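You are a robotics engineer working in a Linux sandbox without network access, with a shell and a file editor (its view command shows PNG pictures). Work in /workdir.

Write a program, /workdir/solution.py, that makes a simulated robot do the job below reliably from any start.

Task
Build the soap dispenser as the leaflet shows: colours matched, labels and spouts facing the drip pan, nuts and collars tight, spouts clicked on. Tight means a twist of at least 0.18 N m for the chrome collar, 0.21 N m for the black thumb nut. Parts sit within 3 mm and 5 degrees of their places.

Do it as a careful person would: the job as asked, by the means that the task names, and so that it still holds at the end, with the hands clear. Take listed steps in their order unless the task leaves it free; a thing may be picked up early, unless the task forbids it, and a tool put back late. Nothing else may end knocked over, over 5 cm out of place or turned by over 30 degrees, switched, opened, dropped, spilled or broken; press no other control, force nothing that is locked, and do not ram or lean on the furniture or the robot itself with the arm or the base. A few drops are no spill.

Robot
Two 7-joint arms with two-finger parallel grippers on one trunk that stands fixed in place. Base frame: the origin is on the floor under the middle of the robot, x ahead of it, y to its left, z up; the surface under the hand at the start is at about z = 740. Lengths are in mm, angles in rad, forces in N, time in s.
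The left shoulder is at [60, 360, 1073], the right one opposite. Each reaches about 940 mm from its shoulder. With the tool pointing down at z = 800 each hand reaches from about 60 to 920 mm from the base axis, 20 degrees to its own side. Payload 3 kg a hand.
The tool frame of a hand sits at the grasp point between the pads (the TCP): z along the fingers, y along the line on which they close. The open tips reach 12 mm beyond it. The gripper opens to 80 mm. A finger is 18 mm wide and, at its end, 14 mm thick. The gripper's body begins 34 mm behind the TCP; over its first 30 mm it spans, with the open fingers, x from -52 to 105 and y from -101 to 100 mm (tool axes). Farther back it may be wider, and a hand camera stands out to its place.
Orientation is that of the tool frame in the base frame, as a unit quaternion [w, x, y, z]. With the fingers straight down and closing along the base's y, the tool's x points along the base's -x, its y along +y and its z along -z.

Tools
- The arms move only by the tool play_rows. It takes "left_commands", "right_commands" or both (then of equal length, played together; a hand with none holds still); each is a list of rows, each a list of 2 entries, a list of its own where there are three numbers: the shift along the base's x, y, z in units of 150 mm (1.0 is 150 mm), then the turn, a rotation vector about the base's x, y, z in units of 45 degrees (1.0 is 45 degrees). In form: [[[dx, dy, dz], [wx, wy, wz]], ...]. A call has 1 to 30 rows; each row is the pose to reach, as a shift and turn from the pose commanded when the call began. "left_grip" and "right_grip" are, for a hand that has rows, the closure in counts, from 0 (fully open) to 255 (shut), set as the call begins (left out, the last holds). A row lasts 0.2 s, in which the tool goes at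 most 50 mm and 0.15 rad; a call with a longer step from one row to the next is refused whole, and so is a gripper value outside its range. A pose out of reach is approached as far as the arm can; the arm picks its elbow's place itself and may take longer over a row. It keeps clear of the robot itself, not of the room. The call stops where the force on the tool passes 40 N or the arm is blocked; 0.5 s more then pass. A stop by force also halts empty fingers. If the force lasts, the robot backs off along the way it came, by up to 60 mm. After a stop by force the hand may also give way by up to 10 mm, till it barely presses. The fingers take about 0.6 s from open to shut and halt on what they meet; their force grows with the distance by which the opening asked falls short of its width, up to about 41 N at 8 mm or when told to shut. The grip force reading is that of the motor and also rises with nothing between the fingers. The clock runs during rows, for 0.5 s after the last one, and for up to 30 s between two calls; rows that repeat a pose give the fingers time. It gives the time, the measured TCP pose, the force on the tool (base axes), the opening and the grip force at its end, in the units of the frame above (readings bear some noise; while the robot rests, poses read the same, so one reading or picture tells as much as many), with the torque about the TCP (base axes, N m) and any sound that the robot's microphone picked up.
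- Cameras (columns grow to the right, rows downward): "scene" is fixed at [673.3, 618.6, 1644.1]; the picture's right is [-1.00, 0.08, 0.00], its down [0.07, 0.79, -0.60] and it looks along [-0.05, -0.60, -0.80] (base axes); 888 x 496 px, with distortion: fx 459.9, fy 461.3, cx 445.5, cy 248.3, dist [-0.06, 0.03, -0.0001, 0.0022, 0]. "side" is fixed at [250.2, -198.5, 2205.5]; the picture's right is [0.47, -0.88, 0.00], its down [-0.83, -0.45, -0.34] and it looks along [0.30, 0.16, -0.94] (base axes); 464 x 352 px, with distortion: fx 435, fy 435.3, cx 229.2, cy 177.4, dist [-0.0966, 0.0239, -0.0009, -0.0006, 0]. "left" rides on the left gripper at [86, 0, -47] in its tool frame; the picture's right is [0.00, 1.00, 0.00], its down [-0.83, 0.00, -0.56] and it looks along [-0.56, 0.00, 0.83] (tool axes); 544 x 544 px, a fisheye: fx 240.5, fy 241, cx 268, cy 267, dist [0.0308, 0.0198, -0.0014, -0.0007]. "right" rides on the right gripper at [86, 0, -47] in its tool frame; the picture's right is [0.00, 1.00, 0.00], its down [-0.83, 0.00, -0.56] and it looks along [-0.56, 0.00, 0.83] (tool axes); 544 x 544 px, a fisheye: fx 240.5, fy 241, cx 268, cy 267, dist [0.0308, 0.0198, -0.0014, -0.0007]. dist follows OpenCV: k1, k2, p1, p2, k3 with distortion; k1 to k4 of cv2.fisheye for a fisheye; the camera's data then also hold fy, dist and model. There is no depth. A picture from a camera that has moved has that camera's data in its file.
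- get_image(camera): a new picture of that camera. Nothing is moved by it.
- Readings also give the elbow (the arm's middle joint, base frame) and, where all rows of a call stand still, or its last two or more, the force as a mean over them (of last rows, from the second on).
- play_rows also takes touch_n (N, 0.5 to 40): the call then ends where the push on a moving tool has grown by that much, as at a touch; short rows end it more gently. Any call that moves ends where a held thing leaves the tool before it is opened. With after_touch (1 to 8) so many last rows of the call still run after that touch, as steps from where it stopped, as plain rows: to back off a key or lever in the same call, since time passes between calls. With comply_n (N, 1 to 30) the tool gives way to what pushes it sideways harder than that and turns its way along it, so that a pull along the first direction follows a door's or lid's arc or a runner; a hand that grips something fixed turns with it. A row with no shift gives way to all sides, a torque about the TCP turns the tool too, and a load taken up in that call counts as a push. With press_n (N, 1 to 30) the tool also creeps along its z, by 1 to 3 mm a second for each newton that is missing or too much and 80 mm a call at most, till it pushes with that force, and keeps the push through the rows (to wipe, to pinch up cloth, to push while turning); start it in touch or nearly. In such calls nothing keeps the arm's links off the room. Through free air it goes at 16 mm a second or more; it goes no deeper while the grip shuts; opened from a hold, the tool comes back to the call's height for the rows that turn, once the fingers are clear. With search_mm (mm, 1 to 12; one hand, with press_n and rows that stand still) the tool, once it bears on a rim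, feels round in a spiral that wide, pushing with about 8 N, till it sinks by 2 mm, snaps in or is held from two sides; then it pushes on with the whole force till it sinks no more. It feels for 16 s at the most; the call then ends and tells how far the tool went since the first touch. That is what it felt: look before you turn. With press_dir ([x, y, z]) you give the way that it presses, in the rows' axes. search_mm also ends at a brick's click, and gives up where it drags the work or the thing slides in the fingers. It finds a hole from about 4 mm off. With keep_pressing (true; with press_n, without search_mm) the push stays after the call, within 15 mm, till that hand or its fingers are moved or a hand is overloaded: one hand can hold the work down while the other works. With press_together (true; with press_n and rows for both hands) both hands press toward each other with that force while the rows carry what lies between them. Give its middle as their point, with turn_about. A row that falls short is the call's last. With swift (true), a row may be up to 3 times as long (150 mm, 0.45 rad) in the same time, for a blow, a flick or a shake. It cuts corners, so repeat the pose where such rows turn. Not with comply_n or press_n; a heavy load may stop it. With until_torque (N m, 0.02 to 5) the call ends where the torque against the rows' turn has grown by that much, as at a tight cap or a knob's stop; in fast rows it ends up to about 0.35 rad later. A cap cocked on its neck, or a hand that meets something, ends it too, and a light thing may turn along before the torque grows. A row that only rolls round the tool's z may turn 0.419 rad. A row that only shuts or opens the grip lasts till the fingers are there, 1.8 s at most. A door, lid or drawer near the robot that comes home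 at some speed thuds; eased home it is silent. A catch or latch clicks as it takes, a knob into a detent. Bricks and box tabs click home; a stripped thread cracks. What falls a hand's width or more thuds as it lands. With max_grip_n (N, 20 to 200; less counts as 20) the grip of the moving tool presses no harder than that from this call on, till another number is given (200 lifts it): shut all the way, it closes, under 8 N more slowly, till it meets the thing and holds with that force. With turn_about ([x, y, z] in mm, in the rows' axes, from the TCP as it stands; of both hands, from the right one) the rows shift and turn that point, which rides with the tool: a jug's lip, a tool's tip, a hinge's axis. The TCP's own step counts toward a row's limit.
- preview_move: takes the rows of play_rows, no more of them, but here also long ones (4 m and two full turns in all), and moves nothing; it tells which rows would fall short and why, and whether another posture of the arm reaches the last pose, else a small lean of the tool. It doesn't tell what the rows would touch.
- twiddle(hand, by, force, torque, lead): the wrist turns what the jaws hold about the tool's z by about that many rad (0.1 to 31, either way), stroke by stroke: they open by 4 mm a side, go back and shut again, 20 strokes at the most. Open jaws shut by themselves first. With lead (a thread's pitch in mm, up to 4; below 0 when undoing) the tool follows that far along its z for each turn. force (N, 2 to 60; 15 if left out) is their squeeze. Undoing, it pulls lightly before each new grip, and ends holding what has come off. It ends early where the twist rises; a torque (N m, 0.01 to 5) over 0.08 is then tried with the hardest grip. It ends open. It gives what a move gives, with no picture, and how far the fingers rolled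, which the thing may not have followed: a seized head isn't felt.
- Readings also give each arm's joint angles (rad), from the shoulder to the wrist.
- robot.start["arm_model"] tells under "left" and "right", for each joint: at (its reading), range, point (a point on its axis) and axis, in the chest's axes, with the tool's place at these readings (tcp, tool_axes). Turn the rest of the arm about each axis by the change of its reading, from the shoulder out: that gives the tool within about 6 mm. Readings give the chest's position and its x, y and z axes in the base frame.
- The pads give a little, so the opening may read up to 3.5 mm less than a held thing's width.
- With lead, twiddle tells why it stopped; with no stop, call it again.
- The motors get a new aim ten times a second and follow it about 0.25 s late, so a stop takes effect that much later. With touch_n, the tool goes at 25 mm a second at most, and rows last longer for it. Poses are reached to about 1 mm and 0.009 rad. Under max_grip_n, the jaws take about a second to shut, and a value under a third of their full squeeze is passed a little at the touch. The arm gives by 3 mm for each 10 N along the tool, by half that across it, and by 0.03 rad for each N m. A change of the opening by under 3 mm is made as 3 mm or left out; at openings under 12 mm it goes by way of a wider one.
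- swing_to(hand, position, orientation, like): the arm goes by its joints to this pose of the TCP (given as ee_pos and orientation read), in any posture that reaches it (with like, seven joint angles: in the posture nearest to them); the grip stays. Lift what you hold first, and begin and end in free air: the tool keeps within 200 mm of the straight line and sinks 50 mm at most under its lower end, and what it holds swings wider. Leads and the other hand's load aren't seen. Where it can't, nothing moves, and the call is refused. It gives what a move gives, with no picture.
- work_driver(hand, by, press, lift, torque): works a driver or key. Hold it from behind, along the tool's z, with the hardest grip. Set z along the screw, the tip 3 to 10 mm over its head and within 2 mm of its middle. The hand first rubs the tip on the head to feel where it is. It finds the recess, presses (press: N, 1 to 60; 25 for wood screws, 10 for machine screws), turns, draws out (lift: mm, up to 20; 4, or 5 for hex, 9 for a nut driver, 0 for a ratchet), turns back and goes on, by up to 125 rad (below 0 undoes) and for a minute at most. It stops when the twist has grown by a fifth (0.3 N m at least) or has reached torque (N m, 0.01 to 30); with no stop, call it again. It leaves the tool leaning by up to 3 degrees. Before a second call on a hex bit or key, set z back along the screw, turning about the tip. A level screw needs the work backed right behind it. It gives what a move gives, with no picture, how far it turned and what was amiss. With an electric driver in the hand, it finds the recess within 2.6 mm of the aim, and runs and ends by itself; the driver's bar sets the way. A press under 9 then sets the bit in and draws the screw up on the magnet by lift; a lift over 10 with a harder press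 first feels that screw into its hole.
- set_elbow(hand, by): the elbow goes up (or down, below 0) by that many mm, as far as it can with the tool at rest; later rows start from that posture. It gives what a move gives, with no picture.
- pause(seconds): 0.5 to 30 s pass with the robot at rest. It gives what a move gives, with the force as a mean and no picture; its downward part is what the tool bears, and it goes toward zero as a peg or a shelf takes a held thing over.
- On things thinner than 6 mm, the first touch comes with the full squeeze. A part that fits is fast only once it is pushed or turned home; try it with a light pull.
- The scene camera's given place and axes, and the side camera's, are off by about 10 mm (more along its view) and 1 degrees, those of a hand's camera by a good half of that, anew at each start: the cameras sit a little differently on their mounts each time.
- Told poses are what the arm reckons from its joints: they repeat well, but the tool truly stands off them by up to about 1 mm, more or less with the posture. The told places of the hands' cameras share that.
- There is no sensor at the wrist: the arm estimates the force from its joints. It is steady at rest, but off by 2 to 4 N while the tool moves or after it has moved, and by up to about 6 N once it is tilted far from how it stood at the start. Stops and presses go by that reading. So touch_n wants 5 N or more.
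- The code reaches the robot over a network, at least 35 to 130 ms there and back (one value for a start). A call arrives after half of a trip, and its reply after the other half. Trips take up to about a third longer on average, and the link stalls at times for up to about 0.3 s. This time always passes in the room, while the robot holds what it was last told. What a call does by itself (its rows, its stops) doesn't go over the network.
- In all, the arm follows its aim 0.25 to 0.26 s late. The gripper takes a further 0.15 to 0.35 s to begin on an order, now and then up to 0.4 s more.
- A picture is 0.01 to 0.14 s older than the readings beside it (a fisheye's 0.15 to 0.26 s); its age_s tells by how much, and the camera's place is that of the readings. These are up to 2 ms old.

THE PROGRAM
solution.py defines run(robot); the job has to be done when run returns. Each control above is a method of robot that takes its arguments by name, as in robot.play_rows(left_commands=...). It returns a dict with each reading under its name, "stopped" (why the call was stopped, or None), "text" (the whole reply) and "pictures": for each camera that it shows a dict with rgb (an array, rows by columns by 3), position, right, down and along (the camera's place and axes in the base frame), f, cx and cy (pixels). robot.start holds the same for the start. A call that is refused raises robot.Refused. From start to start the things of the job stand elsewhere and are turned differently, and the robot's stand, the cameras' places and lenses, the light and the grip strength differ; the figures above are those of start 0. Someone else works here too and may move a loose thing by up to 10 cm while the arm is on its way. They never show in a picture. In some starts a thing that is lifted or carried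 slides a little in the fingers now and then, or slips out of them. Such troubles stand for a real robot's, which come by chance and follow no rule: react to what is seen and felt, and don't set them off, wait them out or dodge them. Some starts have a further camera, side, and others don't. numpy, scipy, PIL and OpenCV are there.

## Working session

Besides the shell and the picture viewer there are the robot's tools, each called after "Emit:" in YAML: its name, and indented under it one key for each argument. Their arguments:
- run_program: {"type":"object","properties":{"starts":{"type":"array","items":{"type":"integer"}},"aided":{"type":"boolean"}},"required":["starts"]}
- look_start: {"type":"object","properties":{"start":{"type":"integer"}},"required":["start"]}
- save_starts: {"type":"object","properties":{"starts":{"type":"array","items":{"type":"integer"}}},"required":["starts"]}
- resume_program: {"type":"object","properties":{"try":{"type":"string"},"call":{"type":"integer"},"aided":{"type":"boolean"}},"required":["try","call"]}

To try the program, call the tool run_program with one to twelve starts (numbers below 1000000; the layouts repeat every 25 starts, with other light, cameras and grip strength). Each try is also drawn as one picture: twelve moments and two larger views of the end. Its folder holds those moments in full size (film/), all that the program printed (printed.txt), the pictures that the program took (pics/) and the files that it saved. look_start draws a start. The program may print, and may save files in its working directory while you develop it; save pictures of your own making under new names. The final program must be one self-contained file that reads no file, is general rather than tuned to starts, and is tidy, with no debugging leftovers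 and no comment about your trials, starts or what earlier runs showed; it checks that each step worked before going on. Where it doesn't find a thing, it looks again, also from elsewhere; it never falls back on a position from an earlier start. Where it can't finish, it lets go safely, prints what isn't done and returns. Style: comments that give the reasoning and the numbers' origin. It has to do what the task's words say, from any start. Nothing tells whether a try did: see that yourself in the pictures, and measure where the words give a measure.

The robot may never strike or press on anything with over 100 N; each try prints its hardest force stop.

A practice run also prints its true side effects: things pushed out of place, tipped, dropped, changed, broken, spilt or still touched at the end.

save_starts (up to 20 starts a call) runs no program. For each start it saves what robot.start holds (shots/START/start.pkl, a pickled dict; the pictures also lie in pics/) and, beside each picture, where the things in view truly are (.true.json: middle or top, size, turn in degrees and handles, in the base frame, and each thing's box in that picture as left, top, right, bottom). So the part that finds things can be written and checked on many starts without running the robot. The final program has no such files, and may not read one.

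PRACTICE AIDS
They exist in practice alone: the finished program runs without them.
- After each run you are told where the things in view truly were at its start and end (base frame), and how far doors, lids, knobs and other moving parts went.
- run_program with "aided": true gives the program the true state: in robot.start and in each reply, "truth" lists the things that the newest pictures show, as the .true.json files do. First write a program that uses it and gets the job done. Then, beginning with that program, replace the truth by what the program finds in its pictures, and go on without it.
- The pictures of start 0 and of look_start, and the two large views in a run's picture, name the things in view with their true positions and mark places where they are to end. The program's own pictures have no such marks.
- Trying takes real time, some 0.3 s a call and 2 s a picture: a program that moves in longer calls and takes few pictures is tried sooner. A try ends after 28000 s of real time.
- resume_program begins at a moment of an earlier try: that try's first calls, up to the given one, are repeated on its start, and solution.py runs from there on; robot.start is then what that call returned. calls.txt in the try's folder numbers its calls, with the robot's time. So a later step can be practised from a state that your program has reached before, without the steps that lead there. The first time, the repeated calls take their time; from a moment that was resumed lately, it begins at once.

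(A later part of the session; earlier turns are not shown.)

```bash
cd /workdir; cat src/32_search.py src/34_world.py
```

```text
class Relief:
    """The height of the topmost solid over each square millimetre of the table."""

    LOW, SIZE = np.array([380, -900]), np.array([800, 1700])

    def __init__(self, solids, under=None):
        self.z = np.zeros(self.SIZE, np.float32) if under is None else under.copy()
        for k, (frame, half) in enumerate(zip(solids.frames, solids.halves)):
            span = np.abs(frame[:2, :3]) @ half + 1
            x, y = (np.arange(*np.clip([int(c - s - low), int(c + s - low) + 2], 0, size))
                    for c, s, low, size in zip(frame[:2, 3], span, self.LOW, self.SIZE))
            if len(x) and len(y):
                cells = self.z[x[0]:x[-1] + 1, y[0]:y[-1] + 1]
                tops = np.stack(np.meshgrid(x + self.LOW[0], y + self.LOW[1], [2000.0], indexing="ij"), -1).reshape(-1, 3)
                enter, leave = solids.only([k]).cut(tops, tops - 2000 * Z, 0)
                np.maximum(cells, np.where(enter < leave, 2000 * (1 - enter), 0).reshape(cells.shape), out=cells)
        self.widened = {0: self.z}

    def at(self, points, margin=0):
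        """The greatest height within the margin of each point."""
        if margin not in self.widened:
            self.widened[margin] = cv2.dilate(self.z, cv2.getStructuringElement(cv2.MORPH_ELLIPSE, (2 * margin + 1,) * 2))
        x, y = (np.clip(points[..., k] - self.LOW[k] + 0.5, 0, self.SIZE[k] - 1).astype(np.int32) for k in (0, 1))
        return self.widened[margin][x, y]


class Layers:
    """The views laid onto surfaces at given heights over the ground, to find things by their top view.

    An edge that truly lies at such a height falls on the same cells in all views, and others don't.
    A cell holds the edge's strength and its doubled direction as a complex number.
    """

    STEP = 2.0

    def __init__(self, views, low, high, ground):
        self.views, self.low, self.levels = views, np.array(low, float), {}
        self.cells = np.stack(np.meshgrid(*(np.arange(a, b, self.STEP) for a, b in zip(low, high)), [0.0], indexing="ij"), -1)[:, :, 0]
        self.cells[..., 2] = ground(self.cells)
        z = self.cells[..., 2].astype(np.float32)
        self.even = cv2.morphologyEx(z, cv2.MORPH_GRADIENT, np.ones((3, 3))) < 3

    def level(self, height, tone):
        if height not in self.levels:
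            size = self.cells.shape[:2]
            edges, tones, total = np.zeros(size, np.complex64), np.zeros((len(TONES), *size), np.float32), np.zeros(size, np.float32)
            for view in self.views:
                first, last = (np.clip((view.eye[:2] + d - self.low) / self.STEP, 0, size).astype(int) for d in ((-480, -380), (480, 380)))
                if (last - first).min() < 8:
                    continue
                window = np.s_[first[0]:last[0], first[1]:last[1]]
                points = self.cells[window] + height * Z
                few = points[2::4, 2::4]
                distance = np.linalg.norm(view.eye - few, axis=-1)
                weight = view.sees(few.reshape(-1, 3), 4).reshape(distance.shape) * (200 * np.maximum(view.eye[2] - few[..., 2], 0) / distance ** 2) ** 2
                weight = cv2.resize(weight.astype(np.float32), points.shape[1::-1])
                uv = view.project(points).astype(np.float32)
                image = sample(view.image, uv)
                gx, gy = cv2.Sobel(image, -1, 0, 1, scale=0.25), cv2.Sobel(image, -1, 1, 0, scale=0.25)
                xx, yy, xy = (cv2.transform(a * b, np.ones((1, 3))) for a, b in ((gx, gx), (gy, gy), (gx, gy)))
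                edges[window] += weight * (xx - yy + 2j * xy) / (xx + yy + (8 * view.grain) ** 2)
                for k, name in enumerate(TONES):
                    tones[k][window] += weight * sample(view.tones[name], uv)
                total[window] += weight
            total += 0.1
            self.levels[height] = edges * self.even / total, (tones / total).astype(np.uint8)
        edges, tones = self.levels[height]
        if tone:
            edges = edges * cv2.dilate(tones[TONES.index(tone)], np.ones((5, 5))) / np.float32(255)
        return [cv2.GaussianBlur(np.ascontiguousarray(c), (0, 0), 0.6) for c in (edges.real, edges.imag)]

    def find(self, shape, rest, yaws, tone, count):
        """The best places for a shape that rests so, as (score, pose), best first."""
        eye = np.array([3.0, 2.0, 1e4])
        points, tangent, *_ = shape.contour(rest, eye)
        keep = (np.abs(tangent[:, 2]) < 0.5) & ~shape.solids.at(rest).hide(points, eye)
        every = max(1, keep.sum() // 50)
        points, tangent = points[keep][::every], tangent[keep][::every]
        middle = (points.min(0) + points.max(0)) / 2 * [1, 1, 0]
        # Heights are put in steps of 4 mm, and only the three commonest are used.
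        heights = 4 * np.round(points[:, 2] / 4)
        values, counts = np.unique(heights, return_counts=True)
        values = values[np.argsort(-counts)[:3]]
        heights = values[np.abs(heights[:, None] - values).argmin(1)]
        pad = int(np.linalg.norm((points - middle)[:, :2], axis=1).max() / self.STEP) + 2
        maps = {h: [np.pad(c, pad) for c in self.level(h, tone)] for h in values}
        n, m = self.even.shape
        best, best_yaw = np.zeros((n, m), np.float32), np.zeros((n, m), np.float32)
        for yaw in yaws:
            score = np.zeros((n, m), np.float32)
            cells = np.round(place(turn(Z, yaw), points - middle)[:, :2] / self.STEP).astype(int) + pad
            for (i, j), angle, h in zip(cells, 2 * (np.arctan2(tangent[:, 1], tangent[:, 0]) + np.radians(yaw)), heights):
                for layer, factor in zip(maps[h], (-np.cos(angle), -np.sin(angle))):
                    cv2.scaleAdd(layer[i:i + n, j:j + m], factor / len(cells), score, score)
            best_yaw[score > best] = yaw
            np.maximum(best, score, out=best)
        peaks = np.argwhere((best == cv2.dilate(best, np.ones((9, 9)))) & (best > 0.04))
        peaks = peaks[np.argsort(-best[tuple(peaks.T)])[:count]]
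        floor = ndimage.median_filter(self.cells[..., 2], 3)
        return [(float(best[i, j]), shift(*self.cells[i, j, :2], floor[i, j]) @ turn(Z, best_yaw[i, j]) @ shift(-middle) @ rest)
                for i, j in peaks]


def triangulate(views):
    """Points of print and other texture that two of the views both show."""
    sift, points = cv2.SIFT_create(contrastThreshold=0.02), [np.zeros((0, 3))]
    found = [(view, *sift.detectAndCompute(np.clip(view.image.mean(-1), 0, 255).astype(np.uint8), None)) for view in views]
    for (a, spots_a, marks_a), (b, spots_b, marks_b) in itertools.combinations(found, 2):
        pairs = [m for m, second in cv2.BFMatcher().knnMatch(marks_a, marks_b, 2) if m.distance < 0.8 * second.distance]
        ray_a = a.rays(np.reshape([spots_a[m.queryIdx].pt for m in pairs], (-1, 2))) @ a.T[:3, :3].T
        ray_b = b.rays(np.reshape([spots_b[m.trainIdx].pt for m in pairs], (-1, 2))) @ b.T[:3, :3].T
        normal, between_eyes = np.cross(ray_a, ray_b), b.eye - a.eye
        sine = np.linalg.norm(normal, axis=1) + 1e-9
        depth = (np.cross(between_eyes, ray_b) * normal).sum(1) / sine ** 2
        # Sight lines have to meet, at a fair angle, and beyond the fingers.
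        good = (np.abs(normal @ between_eyes) < 1.5 * sine) & (sine > 0.14) & (depth > 130)
        points.append(a.eye + (ray_a * depth[:, None])[good])
    return np.concatenate(points)


# --------------------------------------------------------------------------------------------
# The robot's picture of the bench: which part is where.
# --------------------------------------------------------------------------------------------

# Doubts for fit(), in mm and degrees along and about x, y and z.
FLAT = (6, 6, 0.1, 0.05, 0.05, 8)          # it lies flat and may only have slid
FREE = (6, 6, 4, 6, 6, 8)
SEEN = 0.3                                 # the evidence above which a thing counts as seen


class Part:
    def __init__(self, kind, colour=None, y=0.0):
        self.kind, self.shape, self.y = KINDS[kind], KINDS[kind].shape, y
        self.tone = colour or self.kind.tone
        self.name = f"{colour} {kind}" if colour else kind
        self.T = None                      # its pose; None while that isn't known
        self.last = None                   # where it was last known to be
        self.placed = False

    @property
    def middle(self):
        return place(self.T, self.kind.middle)

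    @property
    def solids(self):
        return self.shape.solids.at(self.T)


class World:
    def __init__(self):
        self.mat = types.SimpleNamespace(shape=mat_shape(), T=None)
        self.bench = bench_shape().solids
        self.leaflet, self.base, self.pan, self.grid, self.bar = map(Part, ("leaflet", "base", "pan", "grid", "bar"))
        self.tiles, self.flasks, self.spouts = ([Part(kind, colour, y) for colour, y in POCKETS.items()]
                                                for kind in ("tile", "flask", "spout"))
        self.pumps, self.collars = ([Part(kind) for _ in POCKETS] for kind in ("pump", "collar"))
        self.nuts = [Part("nut"), Part("nut")]
        # In the order in which they are looked for: what is easy to tell comes first.
        self.parts = [self.base, self.bar, self.leaflet, *self.tiles, *self.pumps, *self.flasks, self.pan,
                      self.grid, *self.spouts, *self.nuts, *self.collars]
        self.reliefs = {}

    def known(self, *without):
        return [part for part in self.parts if part.T is not None and part not in without]

    def solids(self, *without):
        return sum((part.solids for part in self.known(*without)), self.bench.at(self.mat.T))

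    def relief(self, *without):
        """The relief of all that is known; that of the bench and the last one made are kept."""
        key = b"".join(part.T.tobytes() for part in self.known(*without))
        if self.reliefs.get("key") != key:
            if self.reliefs.get("mat") is not self.mat.T:
                self.reliefs.update(mat=self.mat.T, bench=Relief(self.bench.at(self.mat.T)).z)
            loose = sum((part.solids for part in self.known(*without)), Solids())
            self.reliefs.update(key=key, all=Relief(loose, self.reliefs["bench"]))
        return self.reliefs["all"]

    def ground(self, *without):
        """The height on which a thing may rest at given points: the relief without its thin walls."""
        level = cv2.morphologyEx(self.relief(*without).z, cv2.MORPH_OPEN, np.ones((11, 11)))
        return Relief(Solids(), np.maximum(level, TABLE)).at

    def best_views(self, part, T, views, count=6):
        """The views that show a part at this pose largest."""
        others, points = self.solids(part), place(T, part.shape.edges[::len(part.shape.edges) // 12 + 1, :3])
        worth = [(view.sees(points) & ~others.hide(points, view.eye, -1)).mean()
                 / np.linalg.norm(points.mean(0) - view.eye) ** 2 for view in views]
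        return [views[k] for k in np.argsort(worth)[::-1][:count] if worth[k] > 0.1 * max(worth)]

    def evidence(self, part, T, views):
        """From 0 for no sign of a part at this pose to 1 for every edge in its place."""
        others = self.solids(part)
        agreement, weight = np.sum([(0, 0)] + [view.evidence(part.shape, T, others, part.tone) for view in views], axis=0)
        return agreement / (weight + 3)

    def refine(self, part, T, views, doubt):
        """Fit a part from a guess some mm off. Gives (evidence, pose)."""
        others = self.solids(part)
        if part.tone in HUES:              # the edge of a colour is found from farther off
            T = fit(part.shape, T, views, others, doubt, shift(place(T, part.kind.middle)), (14, 10, 7), part.tone)
        T = fit(part.shape, T, views, others, doubt, shift(place(T, part.kind.middle)))
        return self.evidence(part, T, views), T

    def examine(self, part, T, views, ground):
        """Fit a part as lying flat and, on uneven ground, also as leaning. Gives (evidence, pose)."""
        skin, middle = place(T, part.kind.skin), place(T, part.kind.middle)
        heights = ground(middle + (skin - middle) * 1.2)
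        heights = heights[heights < skin[:, 2].min() + 25]
        if not len(heights):
            return 0.0, T
        results = [self.refine(part, shift(0, 0, z - skin[:, 2].min()) @ T, views, FLAT)
                   for z in {np.percentile(heights, share, method="nearest") for share in (30, 70)}]
        if np.ptp(heights) > 3:
            evidence, T = self.refine(part, settle(part.kind, T, ground), views, FREE)
            skin = place(T, part.kind.skin)
            floating = abs(np.percentile(skin[:, 2] - ground(skin), 2))
            results.append((evidence - 0.02 - 0.03 * max(floating - 2, 0), T))
        return max(results, key=lambda result: result[0])

    def polish(self, part, evidence, T, rest, views, ground):
        """A fit can catch on the wrong edges: try again from around it while that helps."""
        along, across = np.ptp(place(rest, part.kind.skin), axis=0)[:2] / 12 + 4
        hops = [shift(k * along, 0, 0) for k in (1, -1)] + [shift(0, k * across, 0) for k in (1, -1)]
        if part.kind.looks or rest[2, 2] < 0.9:
            hops += [turn(Z, k * min(25, 800 / part.kind.radius)) for k in (1, -1)]
        for _ in range(3):
            R = T @ inverse(rest)
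            middle = place(T, part.kind.middle)
            level = shift(middle) @ swing(R[:3, 2], Z) @ pose(axes=R[:3, :3])
            best = max((self.examine(part, level @ hop @ pose(axes=rest[:3, :3]) @ shift(-part.kind.middle), views, ground)
                        for hop in hops), key=lambda result: result[0])
            if best[0] < evidence + 0.015:
                break
            evidence, T = best
        return evidence, T

    def search(self, parts, views, low, high):
        """Look for lost parts between two corners (x, y); those that are found get their pose."""
        ground = self.ground()
        layers = Layers(views, low, high, ground)
        for part in parts:
            results = []
            for k, rest in enumerate(part.kind.rests):
                if k == 0 and part.kind.name in ("tile", "pump"):                 # these can't stand alone
                    continue
                span = 360 if k else 360 / part.kind.looks if part.kind.looks else 1
                # The turn between two tries moves the part's end by under two cells.
                yaws = np.arange(0, span, min(200 / part.kind.radius, 12))
                seeds = [seed for seed in layers.find(part.shape, rest, yaws, part.tone, 12) if not self.collides(part, seed[1], 0.12)]
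                for score, T in seeds[:2 if k else 4]:
                    near = self.best_views(part, T, views)
                    if near and score > 0.4 * seeds[0][0]:
                        evidence, T = self.examine(part, T, near, ground)
                        if not self.collides(part, T):
                            results.append((evidence - 0.05 * (1 - rest[2, 2]), k, T, near))      # upright is likeliest
            results.sort(key=lambda result: -result[0])
            self.results = [r[:3] for r in results]
            if results and results[0][0] > 0.5 * SEEN:
                evidence, k, T, near = results[0]
                evidence, T = self.polish(part, evidence, T, part.kind.rests[k], near, ground)
                self.results[0] = (evidence, k, T)
                if evidence > SEEN:
                    part.T = T

    def collides(self, part, T, share=0.04):
        """Whether more than a share of a part at this pose would be inside others, or it is off the table."""
        bench = self.bench.at(self.mat.T)
        others = sum((other.solids for other in self.known(part)), bench.only(slice(2, None)))
        skin = place(T, part.kind.skin[::len(part.kind.skin) // 150 + 1])
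        on_table = bench.only([0]).distance(np.r_[skin.mean(0)[:2], TABLE - 1][None])[0] < 0
        distance = others.distance(skin)
        return not on_table or (distance < -1).mean() > share or (distance < 1).mean() > 0.4 + share

    def find_leaflet(self, views):
        """Its print, slid down the slope to the table, falls on the line of its foot."""
        behind = place(self.mat.T, (260, 0, 80))
        views = [view for view in views if np.linalg.norm(view.project(behind) - view.centre) < 190]
        x, y, z = place(inverse(self.mat.T), triangulate(views)).T
        foot = x - (z + MAT) / np.tan(np.radians(60))
        keep = (foot > 150) & (foot < 300) & (z > 10) & (np.abs(y) < 400)
        if keep.sum() > 20:
            slope, at_middle = siegelslopes(foot[keep], y[keep])
            middle = np.percentile(y[keep & (np.abs(foot - slope * y - at_middle) < 4)], [1, 99]).mean()
            self.leaflet.T = self.mat.T @ shift(at_middle + slope * middle, middle, -MAT) @ turn(Z, -np.degrees(np.arctan(slope)))


def settle(kind, T, ground):
    """Let a part down onto uneven ground: tip it, with its top kept in place, while its middle sinks."""
    skin = kind.skin[::len(kind.skin) // 400 + 1]
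    top = place(T, kind.middle)
    top[2] = place(T, skin)[:, 2].max()
    for limit in (0.15, 0.15, 0.08, 0.03):
        points = place(T, skin)
        arm, room = points - points.mean(0), points[:, 2] - ground(points)
        keep = room > -12                  # what is higher than that stands beside it, not under it
        if not keep.any():
            break
        sink, *tip = linprog([1, 0, 0], -np.c_[room * 0 + 1, arm[:, 1], -arm[:, 0]][keep], room[keep],
                             bounds=[(None, None), (-limit, limit), (-limit, limit)]).x
        T = about(np.r_[top[:2], points[:, 2].mean()] if limit < 0.1 else top, screw(np.r_[0, 0, 0, tip, 0])) @ T
        T = shift(0, 0, points[:, 2].mean() + sink - place(T, skin)[:, 2].mean()) @ T
    return T
```

```bash
cd /workdir; cat src/40_arm.py; cat dev/env.py dev/survey.py dev/s2.py dev/all.sh dev/cal2.py
```

```text
# --------------------------------------------------------------------------------------------
# The arms.
# --------------------------------------------------------------------------------------------

DOWN = turn(Y, 180)          # fingers straight down, the camera on the robot's side
ROW_MM, ROW_DEG, ROWS = 48.0, 8.3, 30      # a little under play_rows' 50 mm and 0.15 rad


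def tool_at(position, yaw=0.0, pointing=-Z):
    """A tool pose: turned by yaw about the vertical, then leaned to point the given way."""
    return shift(position) @ swing(-Z, pointing) @ turn(Z, yaw) @ DOWN


def leaning(degrees, towards):
    """The direction that leans from straight down by so much, towards the given heading."""
    a, b = np.radians([degrees, towards])
    return np.array([np.sin(a) * np.cos(b), np.sin(a) * np.sin(b), -np.cos(a)])


def between(A, B, step=ROW_MM, angle=ROW_DEG):
    """Poses on the straight way from A (left out) to B."""
    distance, degrees = apart(A, B)
    n = max(1, int(np.ceil(max(distance / step, degrees / angle))))
    way = np.r_[B[:3, 3] - A[:3, 3], rotation_vector(B @ inverse(A))]
    return [about(A[:3, 3], screw(way * k / n)) @ A for k in range(1, n + 1)]


class Arm:
    """One arm: what it can reach, and its moves. All arms share the latest readings."""

    # From arm_model: shoulder to elbow and elbow to wrist, the wrist's offset from the tool's
    # axis, how far behind the TCP that is, and the forearm's slant against its own joint axis.
    UPPER, FORE, OFFSET, BEHIND, SLANT = 326.6, 392.8, 88.0, 207.0, 12.1

    def __init__(self, robot, readings, name, model):
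        self.robot, self.readings, self.name = robot, readings, name
        self.side = 1 if name == "left" else -1
        self.shoulder = np.add(readings["chest position"], model["point"][1])
        self.last_joint = np.array(model["range"][6])

    def read(self, key):
        return self.readings[f"{self.name}_{key}"]

    @property
    def pose(self):
        w, *v = self.read("orientation")
        return pose(self.read("ee_pos"), Rotation.from_quat([*v, w]).as_matrix())

    @property
    def gap(self):
        return self.read("finger_gap")

    def twist(self, T):
        """The tool's yaw against the arm's own plane, which the last joint has to make up."""
        x, z = T[..., :3, 0], T[..., :3, 2]
        level = x - (x[..., 2:] / (z[..., 2:] - 1)) * (z - Z)
        out = T[..., :3, 3] - self.BEHIND * z - self.shoulder
        degrees = np.degrees(np.arctan2(-level[..., 1], -level[..., 0]) - np.arctan2(out[..., 1], out[..., 0]))
        middle = self.side * np.degrees(self.last_joint.mean())
        return middle + wrap(degrees - middle)

    def posture(self, T):
        """For tool poses: mm of reach to spare, degrees to spare at the wrist, the wrist's place."""
        z = T[..., :3, 2]
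        out = T[..., :3, 3] - self.BEHIND * z - self.shoulder
        across = out - z * (out * z).sum(-1, keepdims=True)
        wrist = out - self.OFFSET * unit(across)
        span = np.linalg.norm(wrist, axis=-1)
        spare = self.UPPER + self.FORE - span
        cosine = (span ** 2 + self.FORE ** 2 - self.UPPER ** 2) / (2 * span * self.FORE)
        forearm = np.degrees(np.arcsin(wrist[..., 2] / span) - np.arccos(np.clip(cosine, -1, 1))) - self.SLANT
        pitch = np.degrees(np.arctan2(z[..., 2], (z * unit(out * [1, 1, 0])).sum(-1)))
        pitch = np.where(pitch > 0, pitch - 360, pitch)
        lean = np.degrees(np.arccos(np.clip(-z[..., 2], -1, 1)))
        # A lean is partly made by the forearm's roll, which uses up some of the last joint's range.
        half = np.degrees(np.ptp(self.last_joint)) / 2
        roll = half - np.abs(self.twist(T) - self.side * np.degrees(self.last_joint.mean())) - 0.3 * lean
        # The sixth joint lets the tool point up to 33 degrees beyond the forearm.
        return spare, np.minimum(roll, 33 - (pitch - forearm)), wrist + self.shoulder

    def reaches(self, T, spare=3.5):
        """Within 15 degrees of a joint's end the arm starts to give up position for turn."""
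        length, degrees, _ = self.posture(T)
        return (length >= spare) & (degrees >= 15)

    def sweep(self, A, B):
        """Poses from A (left out) to B through free air: the long way round where the wrist needs
        it, and drawn in towards the shoulder where the straight way is out of reach."""
        twists = self.twist(A), self.twist(B)
        n = max(1, np.linalg.norm(B[:3, 3] - A[:3, 3]) / ROW_MM, abs(twists[1] - twists[0]) / 20,
                angle_between(A[:3, 2], B[:3, 2]) / 10)
        share = np.linspace(0, 1, 4 * int(np.ceil(n)) + 1)
        wanted = min(12, self.posture(A)[0], self.posture(B)[0])
        fine = [A]
        for s in share[1:-1]:
            T = tool_at(A[:3, 3] * (1 - s) + B[:3, 3] * s, 0, A[:3, 2] * (1 - s) + B[:3, 2] * s)
            T = T @ turn(Z, self.twist(T) - twists[0] * (1 - s) - twists[1] * s)
            lack = wanted - self.posture(T)[0]
            if lack > 0:
                T = shift(unit((self.shoulder - T[:3, 3]) * [1, 1, 0]) * lack * 1.1) @ T
            fine.append(T)
        return self.pace(fine + [B])

    @staticmethod
    def pace(fine):
        """Rows as long as are allowed, evenly along a finely given way."""
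        steps = [apart(A, B) for A, B in zip(fine, fine[1:])]
        time = np.cumsum([0] + [max(d / ROW_MM, a / ROW_DEG, 1e-9) for d, a in steps])
        rows = []
        for t in np.linspace(0, time[-1], int(np.ceil(time[-1])) + 1)[1:]:
            k = min(np.searchsorted(time, t), len(time) - 1)
            A, B = fine[k - 1], fine[k]
            way = np.r_[B[:3, 3] - A[:3, 3], rotation_vector(B @ inverse(A))]
            rows.append(about(A[:3, 3], screw(way * (t - time[k - 1]) / (time[k] - time[k - 1]))) @ A)
        return rows

    def play(self, poses, gap=None, **options):
        """Go through the poses. Returns why the arm stopped, or None."""
        origin, heard = self.pose, []
        for first in range(0, len(poses), ROWS):
            batch = poses[first:first + ROWS]
            rows = [[((T[:3, 3] - origin[:3, 3]) / 150).tolist(),
                     (rotation_vector(T @ inverse(origin)) / (np.pi / 4)).tolist()] for T in batch]
            if gap is not None:
                options[self.name + "_grip"] = int(round(255 * (1 - gap / 80)))
            reply = self.robot.play_rows(**{self.name + "_commands": rows}, **options)
            heard.append(reply.get("heard") or "")
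            self.readings.update(reply, heard=" ".join(heard))
            if reply["stopped"]:
                return reply["stopped"]
            origin = batch[-1]
        return None

    def line(self, T, step=ROW_MM, rest=0, **options):
        return self.play(between(self.pose, T, step) + [T] * rest, **options)

    def grip(self, gap):
        return self.play([self.pose], gap=gap)
import sys,time,pickle,glob,types
sys.path[:0]=['/workdir','/workdir/dev']
for f in sorted(glob.glob('/workdir/src/[1-4]*.py')): exec(compile(open(f).read(),f,'exec'))
from sv import survey
cv2.setNumThreads(1); np.set_printoptions(precision=2,suppress=True,linewidth=160)
def load_views(i):
    d=survey(i); cams={'left':Camera(),'right':Camera()}
    return d,cams,[View(v['pic'],cams[v['hand']],v['pose'],v['gap']) for v in d['views']]
def overlay(v,items,scale=4,pad=12,gamma=.7,others=Solids(),box=None):
    pts=[v.contour(sh,T,others)[1] for sh,T in items]; uv=np.concatenate(pts)
    if not len(uv): return np.zeros((10,10,3),np.uint8)
    lo=np.maximum(uv.min(0)-pad,0).astype(int); hi=np.minimum(uv.max(0)+pad,543).astype(int)
    if box is not None: lo,hi=np.array(box[:2]),np.array(box[2:])
    if scale>20: scale=scale/max(hi-lo)
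    im=(255*np.clip(v.image[lo[1]:hi[1],lo[0]:hi[0],::-1]/255,0,1)**gamma).astype(np.uint8); im=cv2.resize(im,None,fx=scale,fy=scale,interpolation=cv2.INTER_CUBIC)
    for p in uv: cv2.circle(im,tuple((((p-lo+.5)*scale-.5)*16).astype(int)),13,(0,0,255),-1,cv2.LINE_AA,4)
    return im
def mosaic(ims,W=1600):
    rows=[];cur=[]
    for i in ims:
        i=i[:,:W]
        if sum(c.shape[1]+3 for c in cur)+i.shape[1]>W and cur: rows.append(cur);cur=[]
        cur.append(i)
    rows.append(cur); out=[]
    for r in rows:
        h=max(i.shape[0] for i in r); x=np.hstack([cv2.copyMakeBorder(i,0,h-i.shape[0]+3,0,3,0) for i in r]); out.append(cv2.copyMakeBorder(x,0,0,0,max(0,W+3-x.shape[1]),0)[:,:W+3])
    return np.vstack(out)
def label(im,t):
    im=np.ascontiguousarray(im); cv2.putText(im,str(t),(3,13),0,.42,(0,0,0),3); cv2.putText(im,str(t),(3,13),0,.42,(0,255,255),1); return im
def ortho(views,z,x0,x1,y0,y1,step=1.,power=3):
    xs=np.arange(x1,x0,-step); ys=np.arange(y1,y0,-step); P=np.stack([*np.meshgrid(xs,ys,indexing='ij'),np.full((len(xs),len(ys)),z)],-1)
    acc=0;W=1e-30
    for v in views:
        c=P[::6,::6]; m=cv2.resize(v.sees(c.reshape(-1,3),5).reshape(c.shape[:2]).astype(np.float32),P.shape[1::-1])>.99
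        d=P-v.eye; r=np.linalg.norm(d,axis=-1); w=(m*(-d[...,2]/r*200/r).clip(0)**power)[...,None]
        acc=acc+w*sample(v.image,v.project(P)); W=W+w
    return (255*np.clip(acc/W/255,0,1)**.8).astype(np.uint8)[...,::-1]
def calibrated(i):
    d,cams,V=load_views(i); c=pickle.load(open('/workdir/dev/cal.pkl','rb'))[i]
    for h in cams: cams[h].mount,cams[h].drift=c['mount'][h],c['drift'][h]
    for v,e in zip(V,d['views']): v.hand=hand_solids(e['gap']).only(slice(0,5)).at(v.camera.drift@e['pose'])
    return d,c,V
import pickle
def run(robot):
    rd=dict(robot.start); arms={h:Arm(robot,rd,h,robot.start['arm_model'][h]) for h in ('left','right')}
    y0=[t for t in robot.start['truth'] if 'bar' in t['name']][0]['centre'][1]
    out=[]
    V=[(-110,130,960,0,0,0),(-70,70,950,-10,22,0),(-100,400,970,20,0,0),(-50,330,970,70,12,90),(-30,330,975,-90,0,0),(-110,130,935,-90,25,-90),(-100,220,945,-140,22,90),(-20,190,985,-180,0,0)]
    def park(a):
        a.play(a.sweep(a.pose,tool_at((470,a.side*430,1020),0)))
    park(arms['right'])
    for h,a in arms.items():
        s=a.side
        for dx,dy,z,yaw,lean,to in V:
            T=tool_at((783+dx,y0+s*dy,z),s*yaw,leaning(lean,s*to))
            while a.posture(T)[0]<12: T=shift(unit((a.shoulder-T[:3,3])*[1,1,0])*5)@T
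            r=a.play(a.sweep(a.pose,T)+[T]*2)
            r=robot.get_image(camera=h); out.append(dict(hand=h,pic=dict(r['pictures'][h]),gap=a.gap,pose=a.pose,truth=r.get('truth'),j=a.read('joint angles')))
        park(a)
    pickle.dump(dict(views=out,start={k:v for k,v in robot.start.items()}),open('survey.pkl','wb'))
exec(open('/workdir/dev/env.py').read())
from tr import truth
def build(i,show=None):
    d,c,V=calibrated(i); y0=c['y0']; t0=time.time(); w=World(); w.mat.T=c['mat']; w.base.T=c['base']; w.bar.T=c['bar']; M=c['mat']; txt=[]
    w.find_leaflet(V)
    for p,y in zip(w.tiles,(345,205,275)): e,p.T=w.refine(p,M@shift(-120,y,0),w.best_views(p,M@shift(-120,y,0),V),FLAT); txt+=['t%.2f'%e]*int(e<.45)
    for p,y in zip(w.pumps,(-230,-285,-340)): e,p.T=w.refine(p,M@shift(110,y,94),w.best_views(p,M@shift(110,y,94),V),FLAT); txt+=['p%.2f'%e]*int(e<.45)
    tru=truth(i); ims=[]
    class Spy(list):
        def __iter__(s):
            for p in list.__iter__(s):
                yield p
                r=w.results
                if not r: txt.append(p.name+' NONE'); continue
                e,k,T=r[0]; m=place(T,p.kind.middle); alt=[x for x in r[1:] if np.linalg.norm(place(x[2],p.kind.middle)-m)>25]; same=[x for x in r[1:] if x[1]!=k and np.linalg.norm(place(x[2],p.kind.middle)-m)<=25]
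                tt=[np.linalg.norm(np.array(t['centre'])-m) for t in tru if p.name.split()[-1] in t['name'] and (p.tone not in POCKETS or p.tone in t['name'])]
                tilt=angle_between(T[:3,2],Z)
                if e<.5 or k or tilt>1 or (same and e-same[0][0]<.05) or (tt and 2.5<min(tt)<40) or (p in (w.nuts[1],w.collars[2]) and alt and alt[0][0]>.25): txt.append('%s%s %.2f/%.2f/%.2f%s%s%s'%((p.tone or '')[:1],p.kind.name[:3],e,same[0][0] if same else 0,alt[0][0] if alt else 0,' r%d'%k if k else '',' t%.0f'%tilt if tilt>1 else '',' d%.0f'%min(tt) if tt and 2.5<min(tt) else ''))
                vs=w.best_views(p,T,V,1)
                if vs: ims.append(label(overlay(vs[0],[(p.shape,T)],122,pad=6,others=w.solids(p)),'%.2f'%e))
    w.search(Spy([p for p in w.parts if p.T is None]),V,(545,y0-570),(1010,y0+570))
    print(i,'%.0fs'%(time.time()-t0),' | '.join(txt),flush=True)
    return w,np.hstack([cv2.copyMakeBorder(x[:122,:122],0,124-min(122,x.shape[0]),0,124-min(122,x.shape[1]),0) for x in ims]+[np.zeros((124,124,3),np.uint8)]*(13-len(ims)))
if __name__=='__main__':
    for i in map(int,sys.argv[1:]):
        w,im=build(i); cv2.imwrite(f'v/d{i}.png',label(im,'       #%d'%i)); pickle.dump([p.T for p in w.parts],open(f'dev/w{i}.pkl','wb'))
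export OMP_NUM_THREADS=1; cd /workdir; (python dev/s2.py $(seq 0 12) > v/o1.txt 2>&1 & python dev/s2.py $(seq 13 24) > v/o2.txt 2>&1; wait); cat v/o1.txt v/o2.txt
exec(open('/workdir/dev/env.py').read())
NS=types.SimpleNamespace
out={}
for i in range(25):
    t0=time.time(); d,cams,V=load_views(i); t1=time.time()
    y0=[t for t in d['start']['truth'] if 'bar' in t['name']][0]['centre'][1]
    mat=NS(shape=mat_shape(),T=shift(748+10,y0-12,748)@turn(Z,1.5))
    calibrate(V,[mat],lambda t:Solids(),(30,20,12,8,5,4),'teal')
    calibrate(V,[mat],lambda t:Solids(),(5,4,3,3,2));m0={h:c.mount.copy() for h,c in cams.items()}
    base=NS(shape=base_shape(),T=mat.T@shift(35,0,12)); bar=NS(shape=bar_shape(),T=mat.T@shift(123,0,12)); th=[mat,base,bar]; jig=jig_shape()
    oth=lambda t:sum([o.shape.solids.at(o.T) for o in th if o is not t],jig.solids.at(mat.T))
    calibrate(V,th,oth,(5,4,4,3,3,2.5,2,2));m1={h:c.mount.copy() for h,c in cams.items()}
    [centre_on_pads(c,V) for c in cams.values()]; calibrate(V,th,oth,(4,3,2.5,2,2),mounts=False)
    # per view rigid offset
    offs=[]
    for v in V:
        rows=[]
        for t in th:
            p,pl,w=v.match(t.shape,t.T,oth(t),3); r,s,_=v.residuals(p,pl); rows.append((r,s@lever(shift(v.eye)),w))
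        offs.append(robust_step(*map(np.concatenate,zip(*rows)),stiffness((2,2,2,.05,.05,.05)),np.zeros(6),1)[:3])
    offs=np.array(offs)
    print(i,'mat',mat.T[:2,3]-[748,y0],'%.2f'%heading(mat.T[:3,0]),'base',base.T[:2,3]-mat.T[:2,3]-[35,0],'bar',bar.T[:2,3]-mat.T[:2,3]-[123,0],'d',np.array([[apart(m0[h],c.mount)[0],apart(m1[h],c.mount)[0]] for h,c in cams.items()]).ravel(),'offs',offs[:8].std(0),offs[8:].std(0),unscrew(inverse(mat.T)@cams['left'].drift@mat.T)[:3])
    out[i]=dict(mount={h:c.mount for h,c in cams.items()},mat=mat.T,base=base.T,bar=bar.T,y0=y0,drift={h:c.drift for h,c in cams.items()})
pickle.dump(out,open('/workdir/dev/cal.pkl','wb'))
```

```bash
cd /workdir; nohup bash dev/all.sh > v/all.txt 2>&1 &
cd /workdir; cat start0/pics/000_scene.json; echo; cat tr.py; cat lib0.py | head -80; ls runs | head -30; ls shots | head -40
```

```text
{"position": [673.3, 618.6, 1644.1], "right": [-0.9965, 0.084, 0.0], "down": [0.0669, 0.7935, -0.6049], "along": [-0.0508, -0.6028, -0.7963], "f": 459.9, "cx": 445.5, "cy": 248.3, "fy": 461.3, "dist": [-0.06, 0.03, -0.0001, 0.0022, 0], "model": "radial", "age_s": 0.034}
import json,glob,pickle,numpy as np
def truth(i):
    d={}
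    for f in glob.glob(f'shots/{i}/pics/*.true.json'):
        for t in json.load(open(f))['things']:
            d[(t['name'],tuple(t['centre']))]=t
    return sorted(d.values(),key=lambda t:t['name'])
if __name__=='__main__':
  names=set()
  for i in range(25):
    T=truth(i)
    s=pickle.load(open(f'shots/{i}/start.pkl','rb'))
    bar=[t for t in T if 'bar' in t['name']]
    print(i,list(s['pictures']),s['left_ee_pos'],s['right_ee_pos'],'bar',[(b['centre'],b['yaw']) for b in bar],len(T),'tilted:',[(t['name'],t['tilt'],t['centre'][2]) for t in T if t['tilt']>0])
    names|={(t['name'],tuple(t['size'])) for t in T}
  print(sorted(names))
import numpy as np, cv2, time, pickle
from scipy.spatial.transform import Rotation as Rot
def q2R(q): return Rot.from_quat([q[1],q[2],q[3],q[0]]).as_matrix()
def R2q(R):
    q=Rot.from_matrix(R).as_quat(); return [float(q[3]),float(q[0]),float(q[1]),float(q[2])]
DOWN=np.diag([-1.,1,-1])
def Rz(a): return Rot.from_euler('z',a,degrees=True).as_matrix()
def Ry(a): return Rot.from_euler('y',a,degrees=True).as_matrix()
def Rx(a): return Rot.from_euler('x',a,degrees=True).as_matrix()
class Cam:
    def __init__(s,p):
        s.p=np.array(p['position'],float); s.R=np.array([p['right'],p['down'],p['along']],float)
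        s.f=p['f']; s.fy=p.get('fy',p['f']); s.cx=p['cx']; s.cy=p['cy']; s.d=np.array(p['dist'],float); s.fish=p['model']=='fisheye'
        s.rgb=p.get('rgb')
    def proj(s,P):
        P=np.asarray(P,float); c=(P-s.p)@s.R.T
        x,y,z=c[...,0],c[...,1],c[...,2]
        if s.fish:
            r=np.hypot(x,y)+1e-9; t=np.arctan2(r,z); t2=t*t; k=s.d
            td=t*(1+t2*(k[0]+t2*(k[1]+t2*(k[2]+t2*k[3]))))
            u=x/r*td; v=y/r*td
        else:
            x=x/z;y=y/z;r2=x*x+y*y;k=s.d
            g=1+r2*(k[0]+r2*(k[1]+r2*k[4]))
            u=x*g+2*k[2]*x*y+k[3]*(r2+2*x*x); v=y*g+k[2]*(r2+2*y*y)+2*k[3]*x*y
        return np.stack([u*s.f+s.cx,v*s.fy+s.cy],-1)
    def ray(s,uv):
        uv=np.asarray(uv,float); u=(uv[...,0]-s.cx)/s.f; v=(uv[...,1]-s.cy)/s.fy
        if s.fish:
            td=np.hypot(u,v)+1e-12; t=td.copy(); k=s.d
            for _ in range(10):
                t2=t*t; t=td/(1+t2*(k[0]+t2*(k[1]+t2*(k[2]+t2*k[3]))))
            c=np.stack([u/td*np.sin(t),v/td*np.sin(t),np.cos(t)],-1)
        else:
            x,y=u.copy(),v.copy();k=s.d
            for _ in range(10):
                r2=x*x+y*y;g=1+r2*(k[0]+r2*(k[1]+r2*k[4]))
                x,y=(u-2*k[2]*x*y-k[3]*(r2+2*x*x))/g,(v-k[2]*(r2+2*y*y)-2*k[3]*x*y)/g
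            c=np.stack([x,y,np.ones_like(x)],-1); c/=np.linalg.norm(c,axis=-1,keepdims=True)
        return c@s.R
    def atz(s,uv,z):
        d=s.ray(uv); return s.p+d*((z-s.p[2])/d[...,2])[...,None]
def tri(cams,uvs):
    A=np.zeros((3,3));b=np.zeros(3)
    for c,uv in zip(cams,uvs):
        d=c.ray(uv);M=np.eye(3)-np.outer(d,d);A+=M;b+=M@c.p
    return np.linalg.solve(A,b)
003_start0
004_start0
005_start0
006_start0
007_start0
007_start12
007_start20
007_start7
008_start0
009_start0
010_start0
011_start0
012_start0
013_start0
013_start1
013_start10
013_start11
013_start2
013_start3
013_start4
013_start5
013_start6
013_start7
013_start8
013_start9
014_start12
014_start13
014_start14
014_start15
014_start16
0
1
10
11
12
13
14
15
16
17
18
19
2
20
21
22
23
24
3
4
5
6
7
8
9
```

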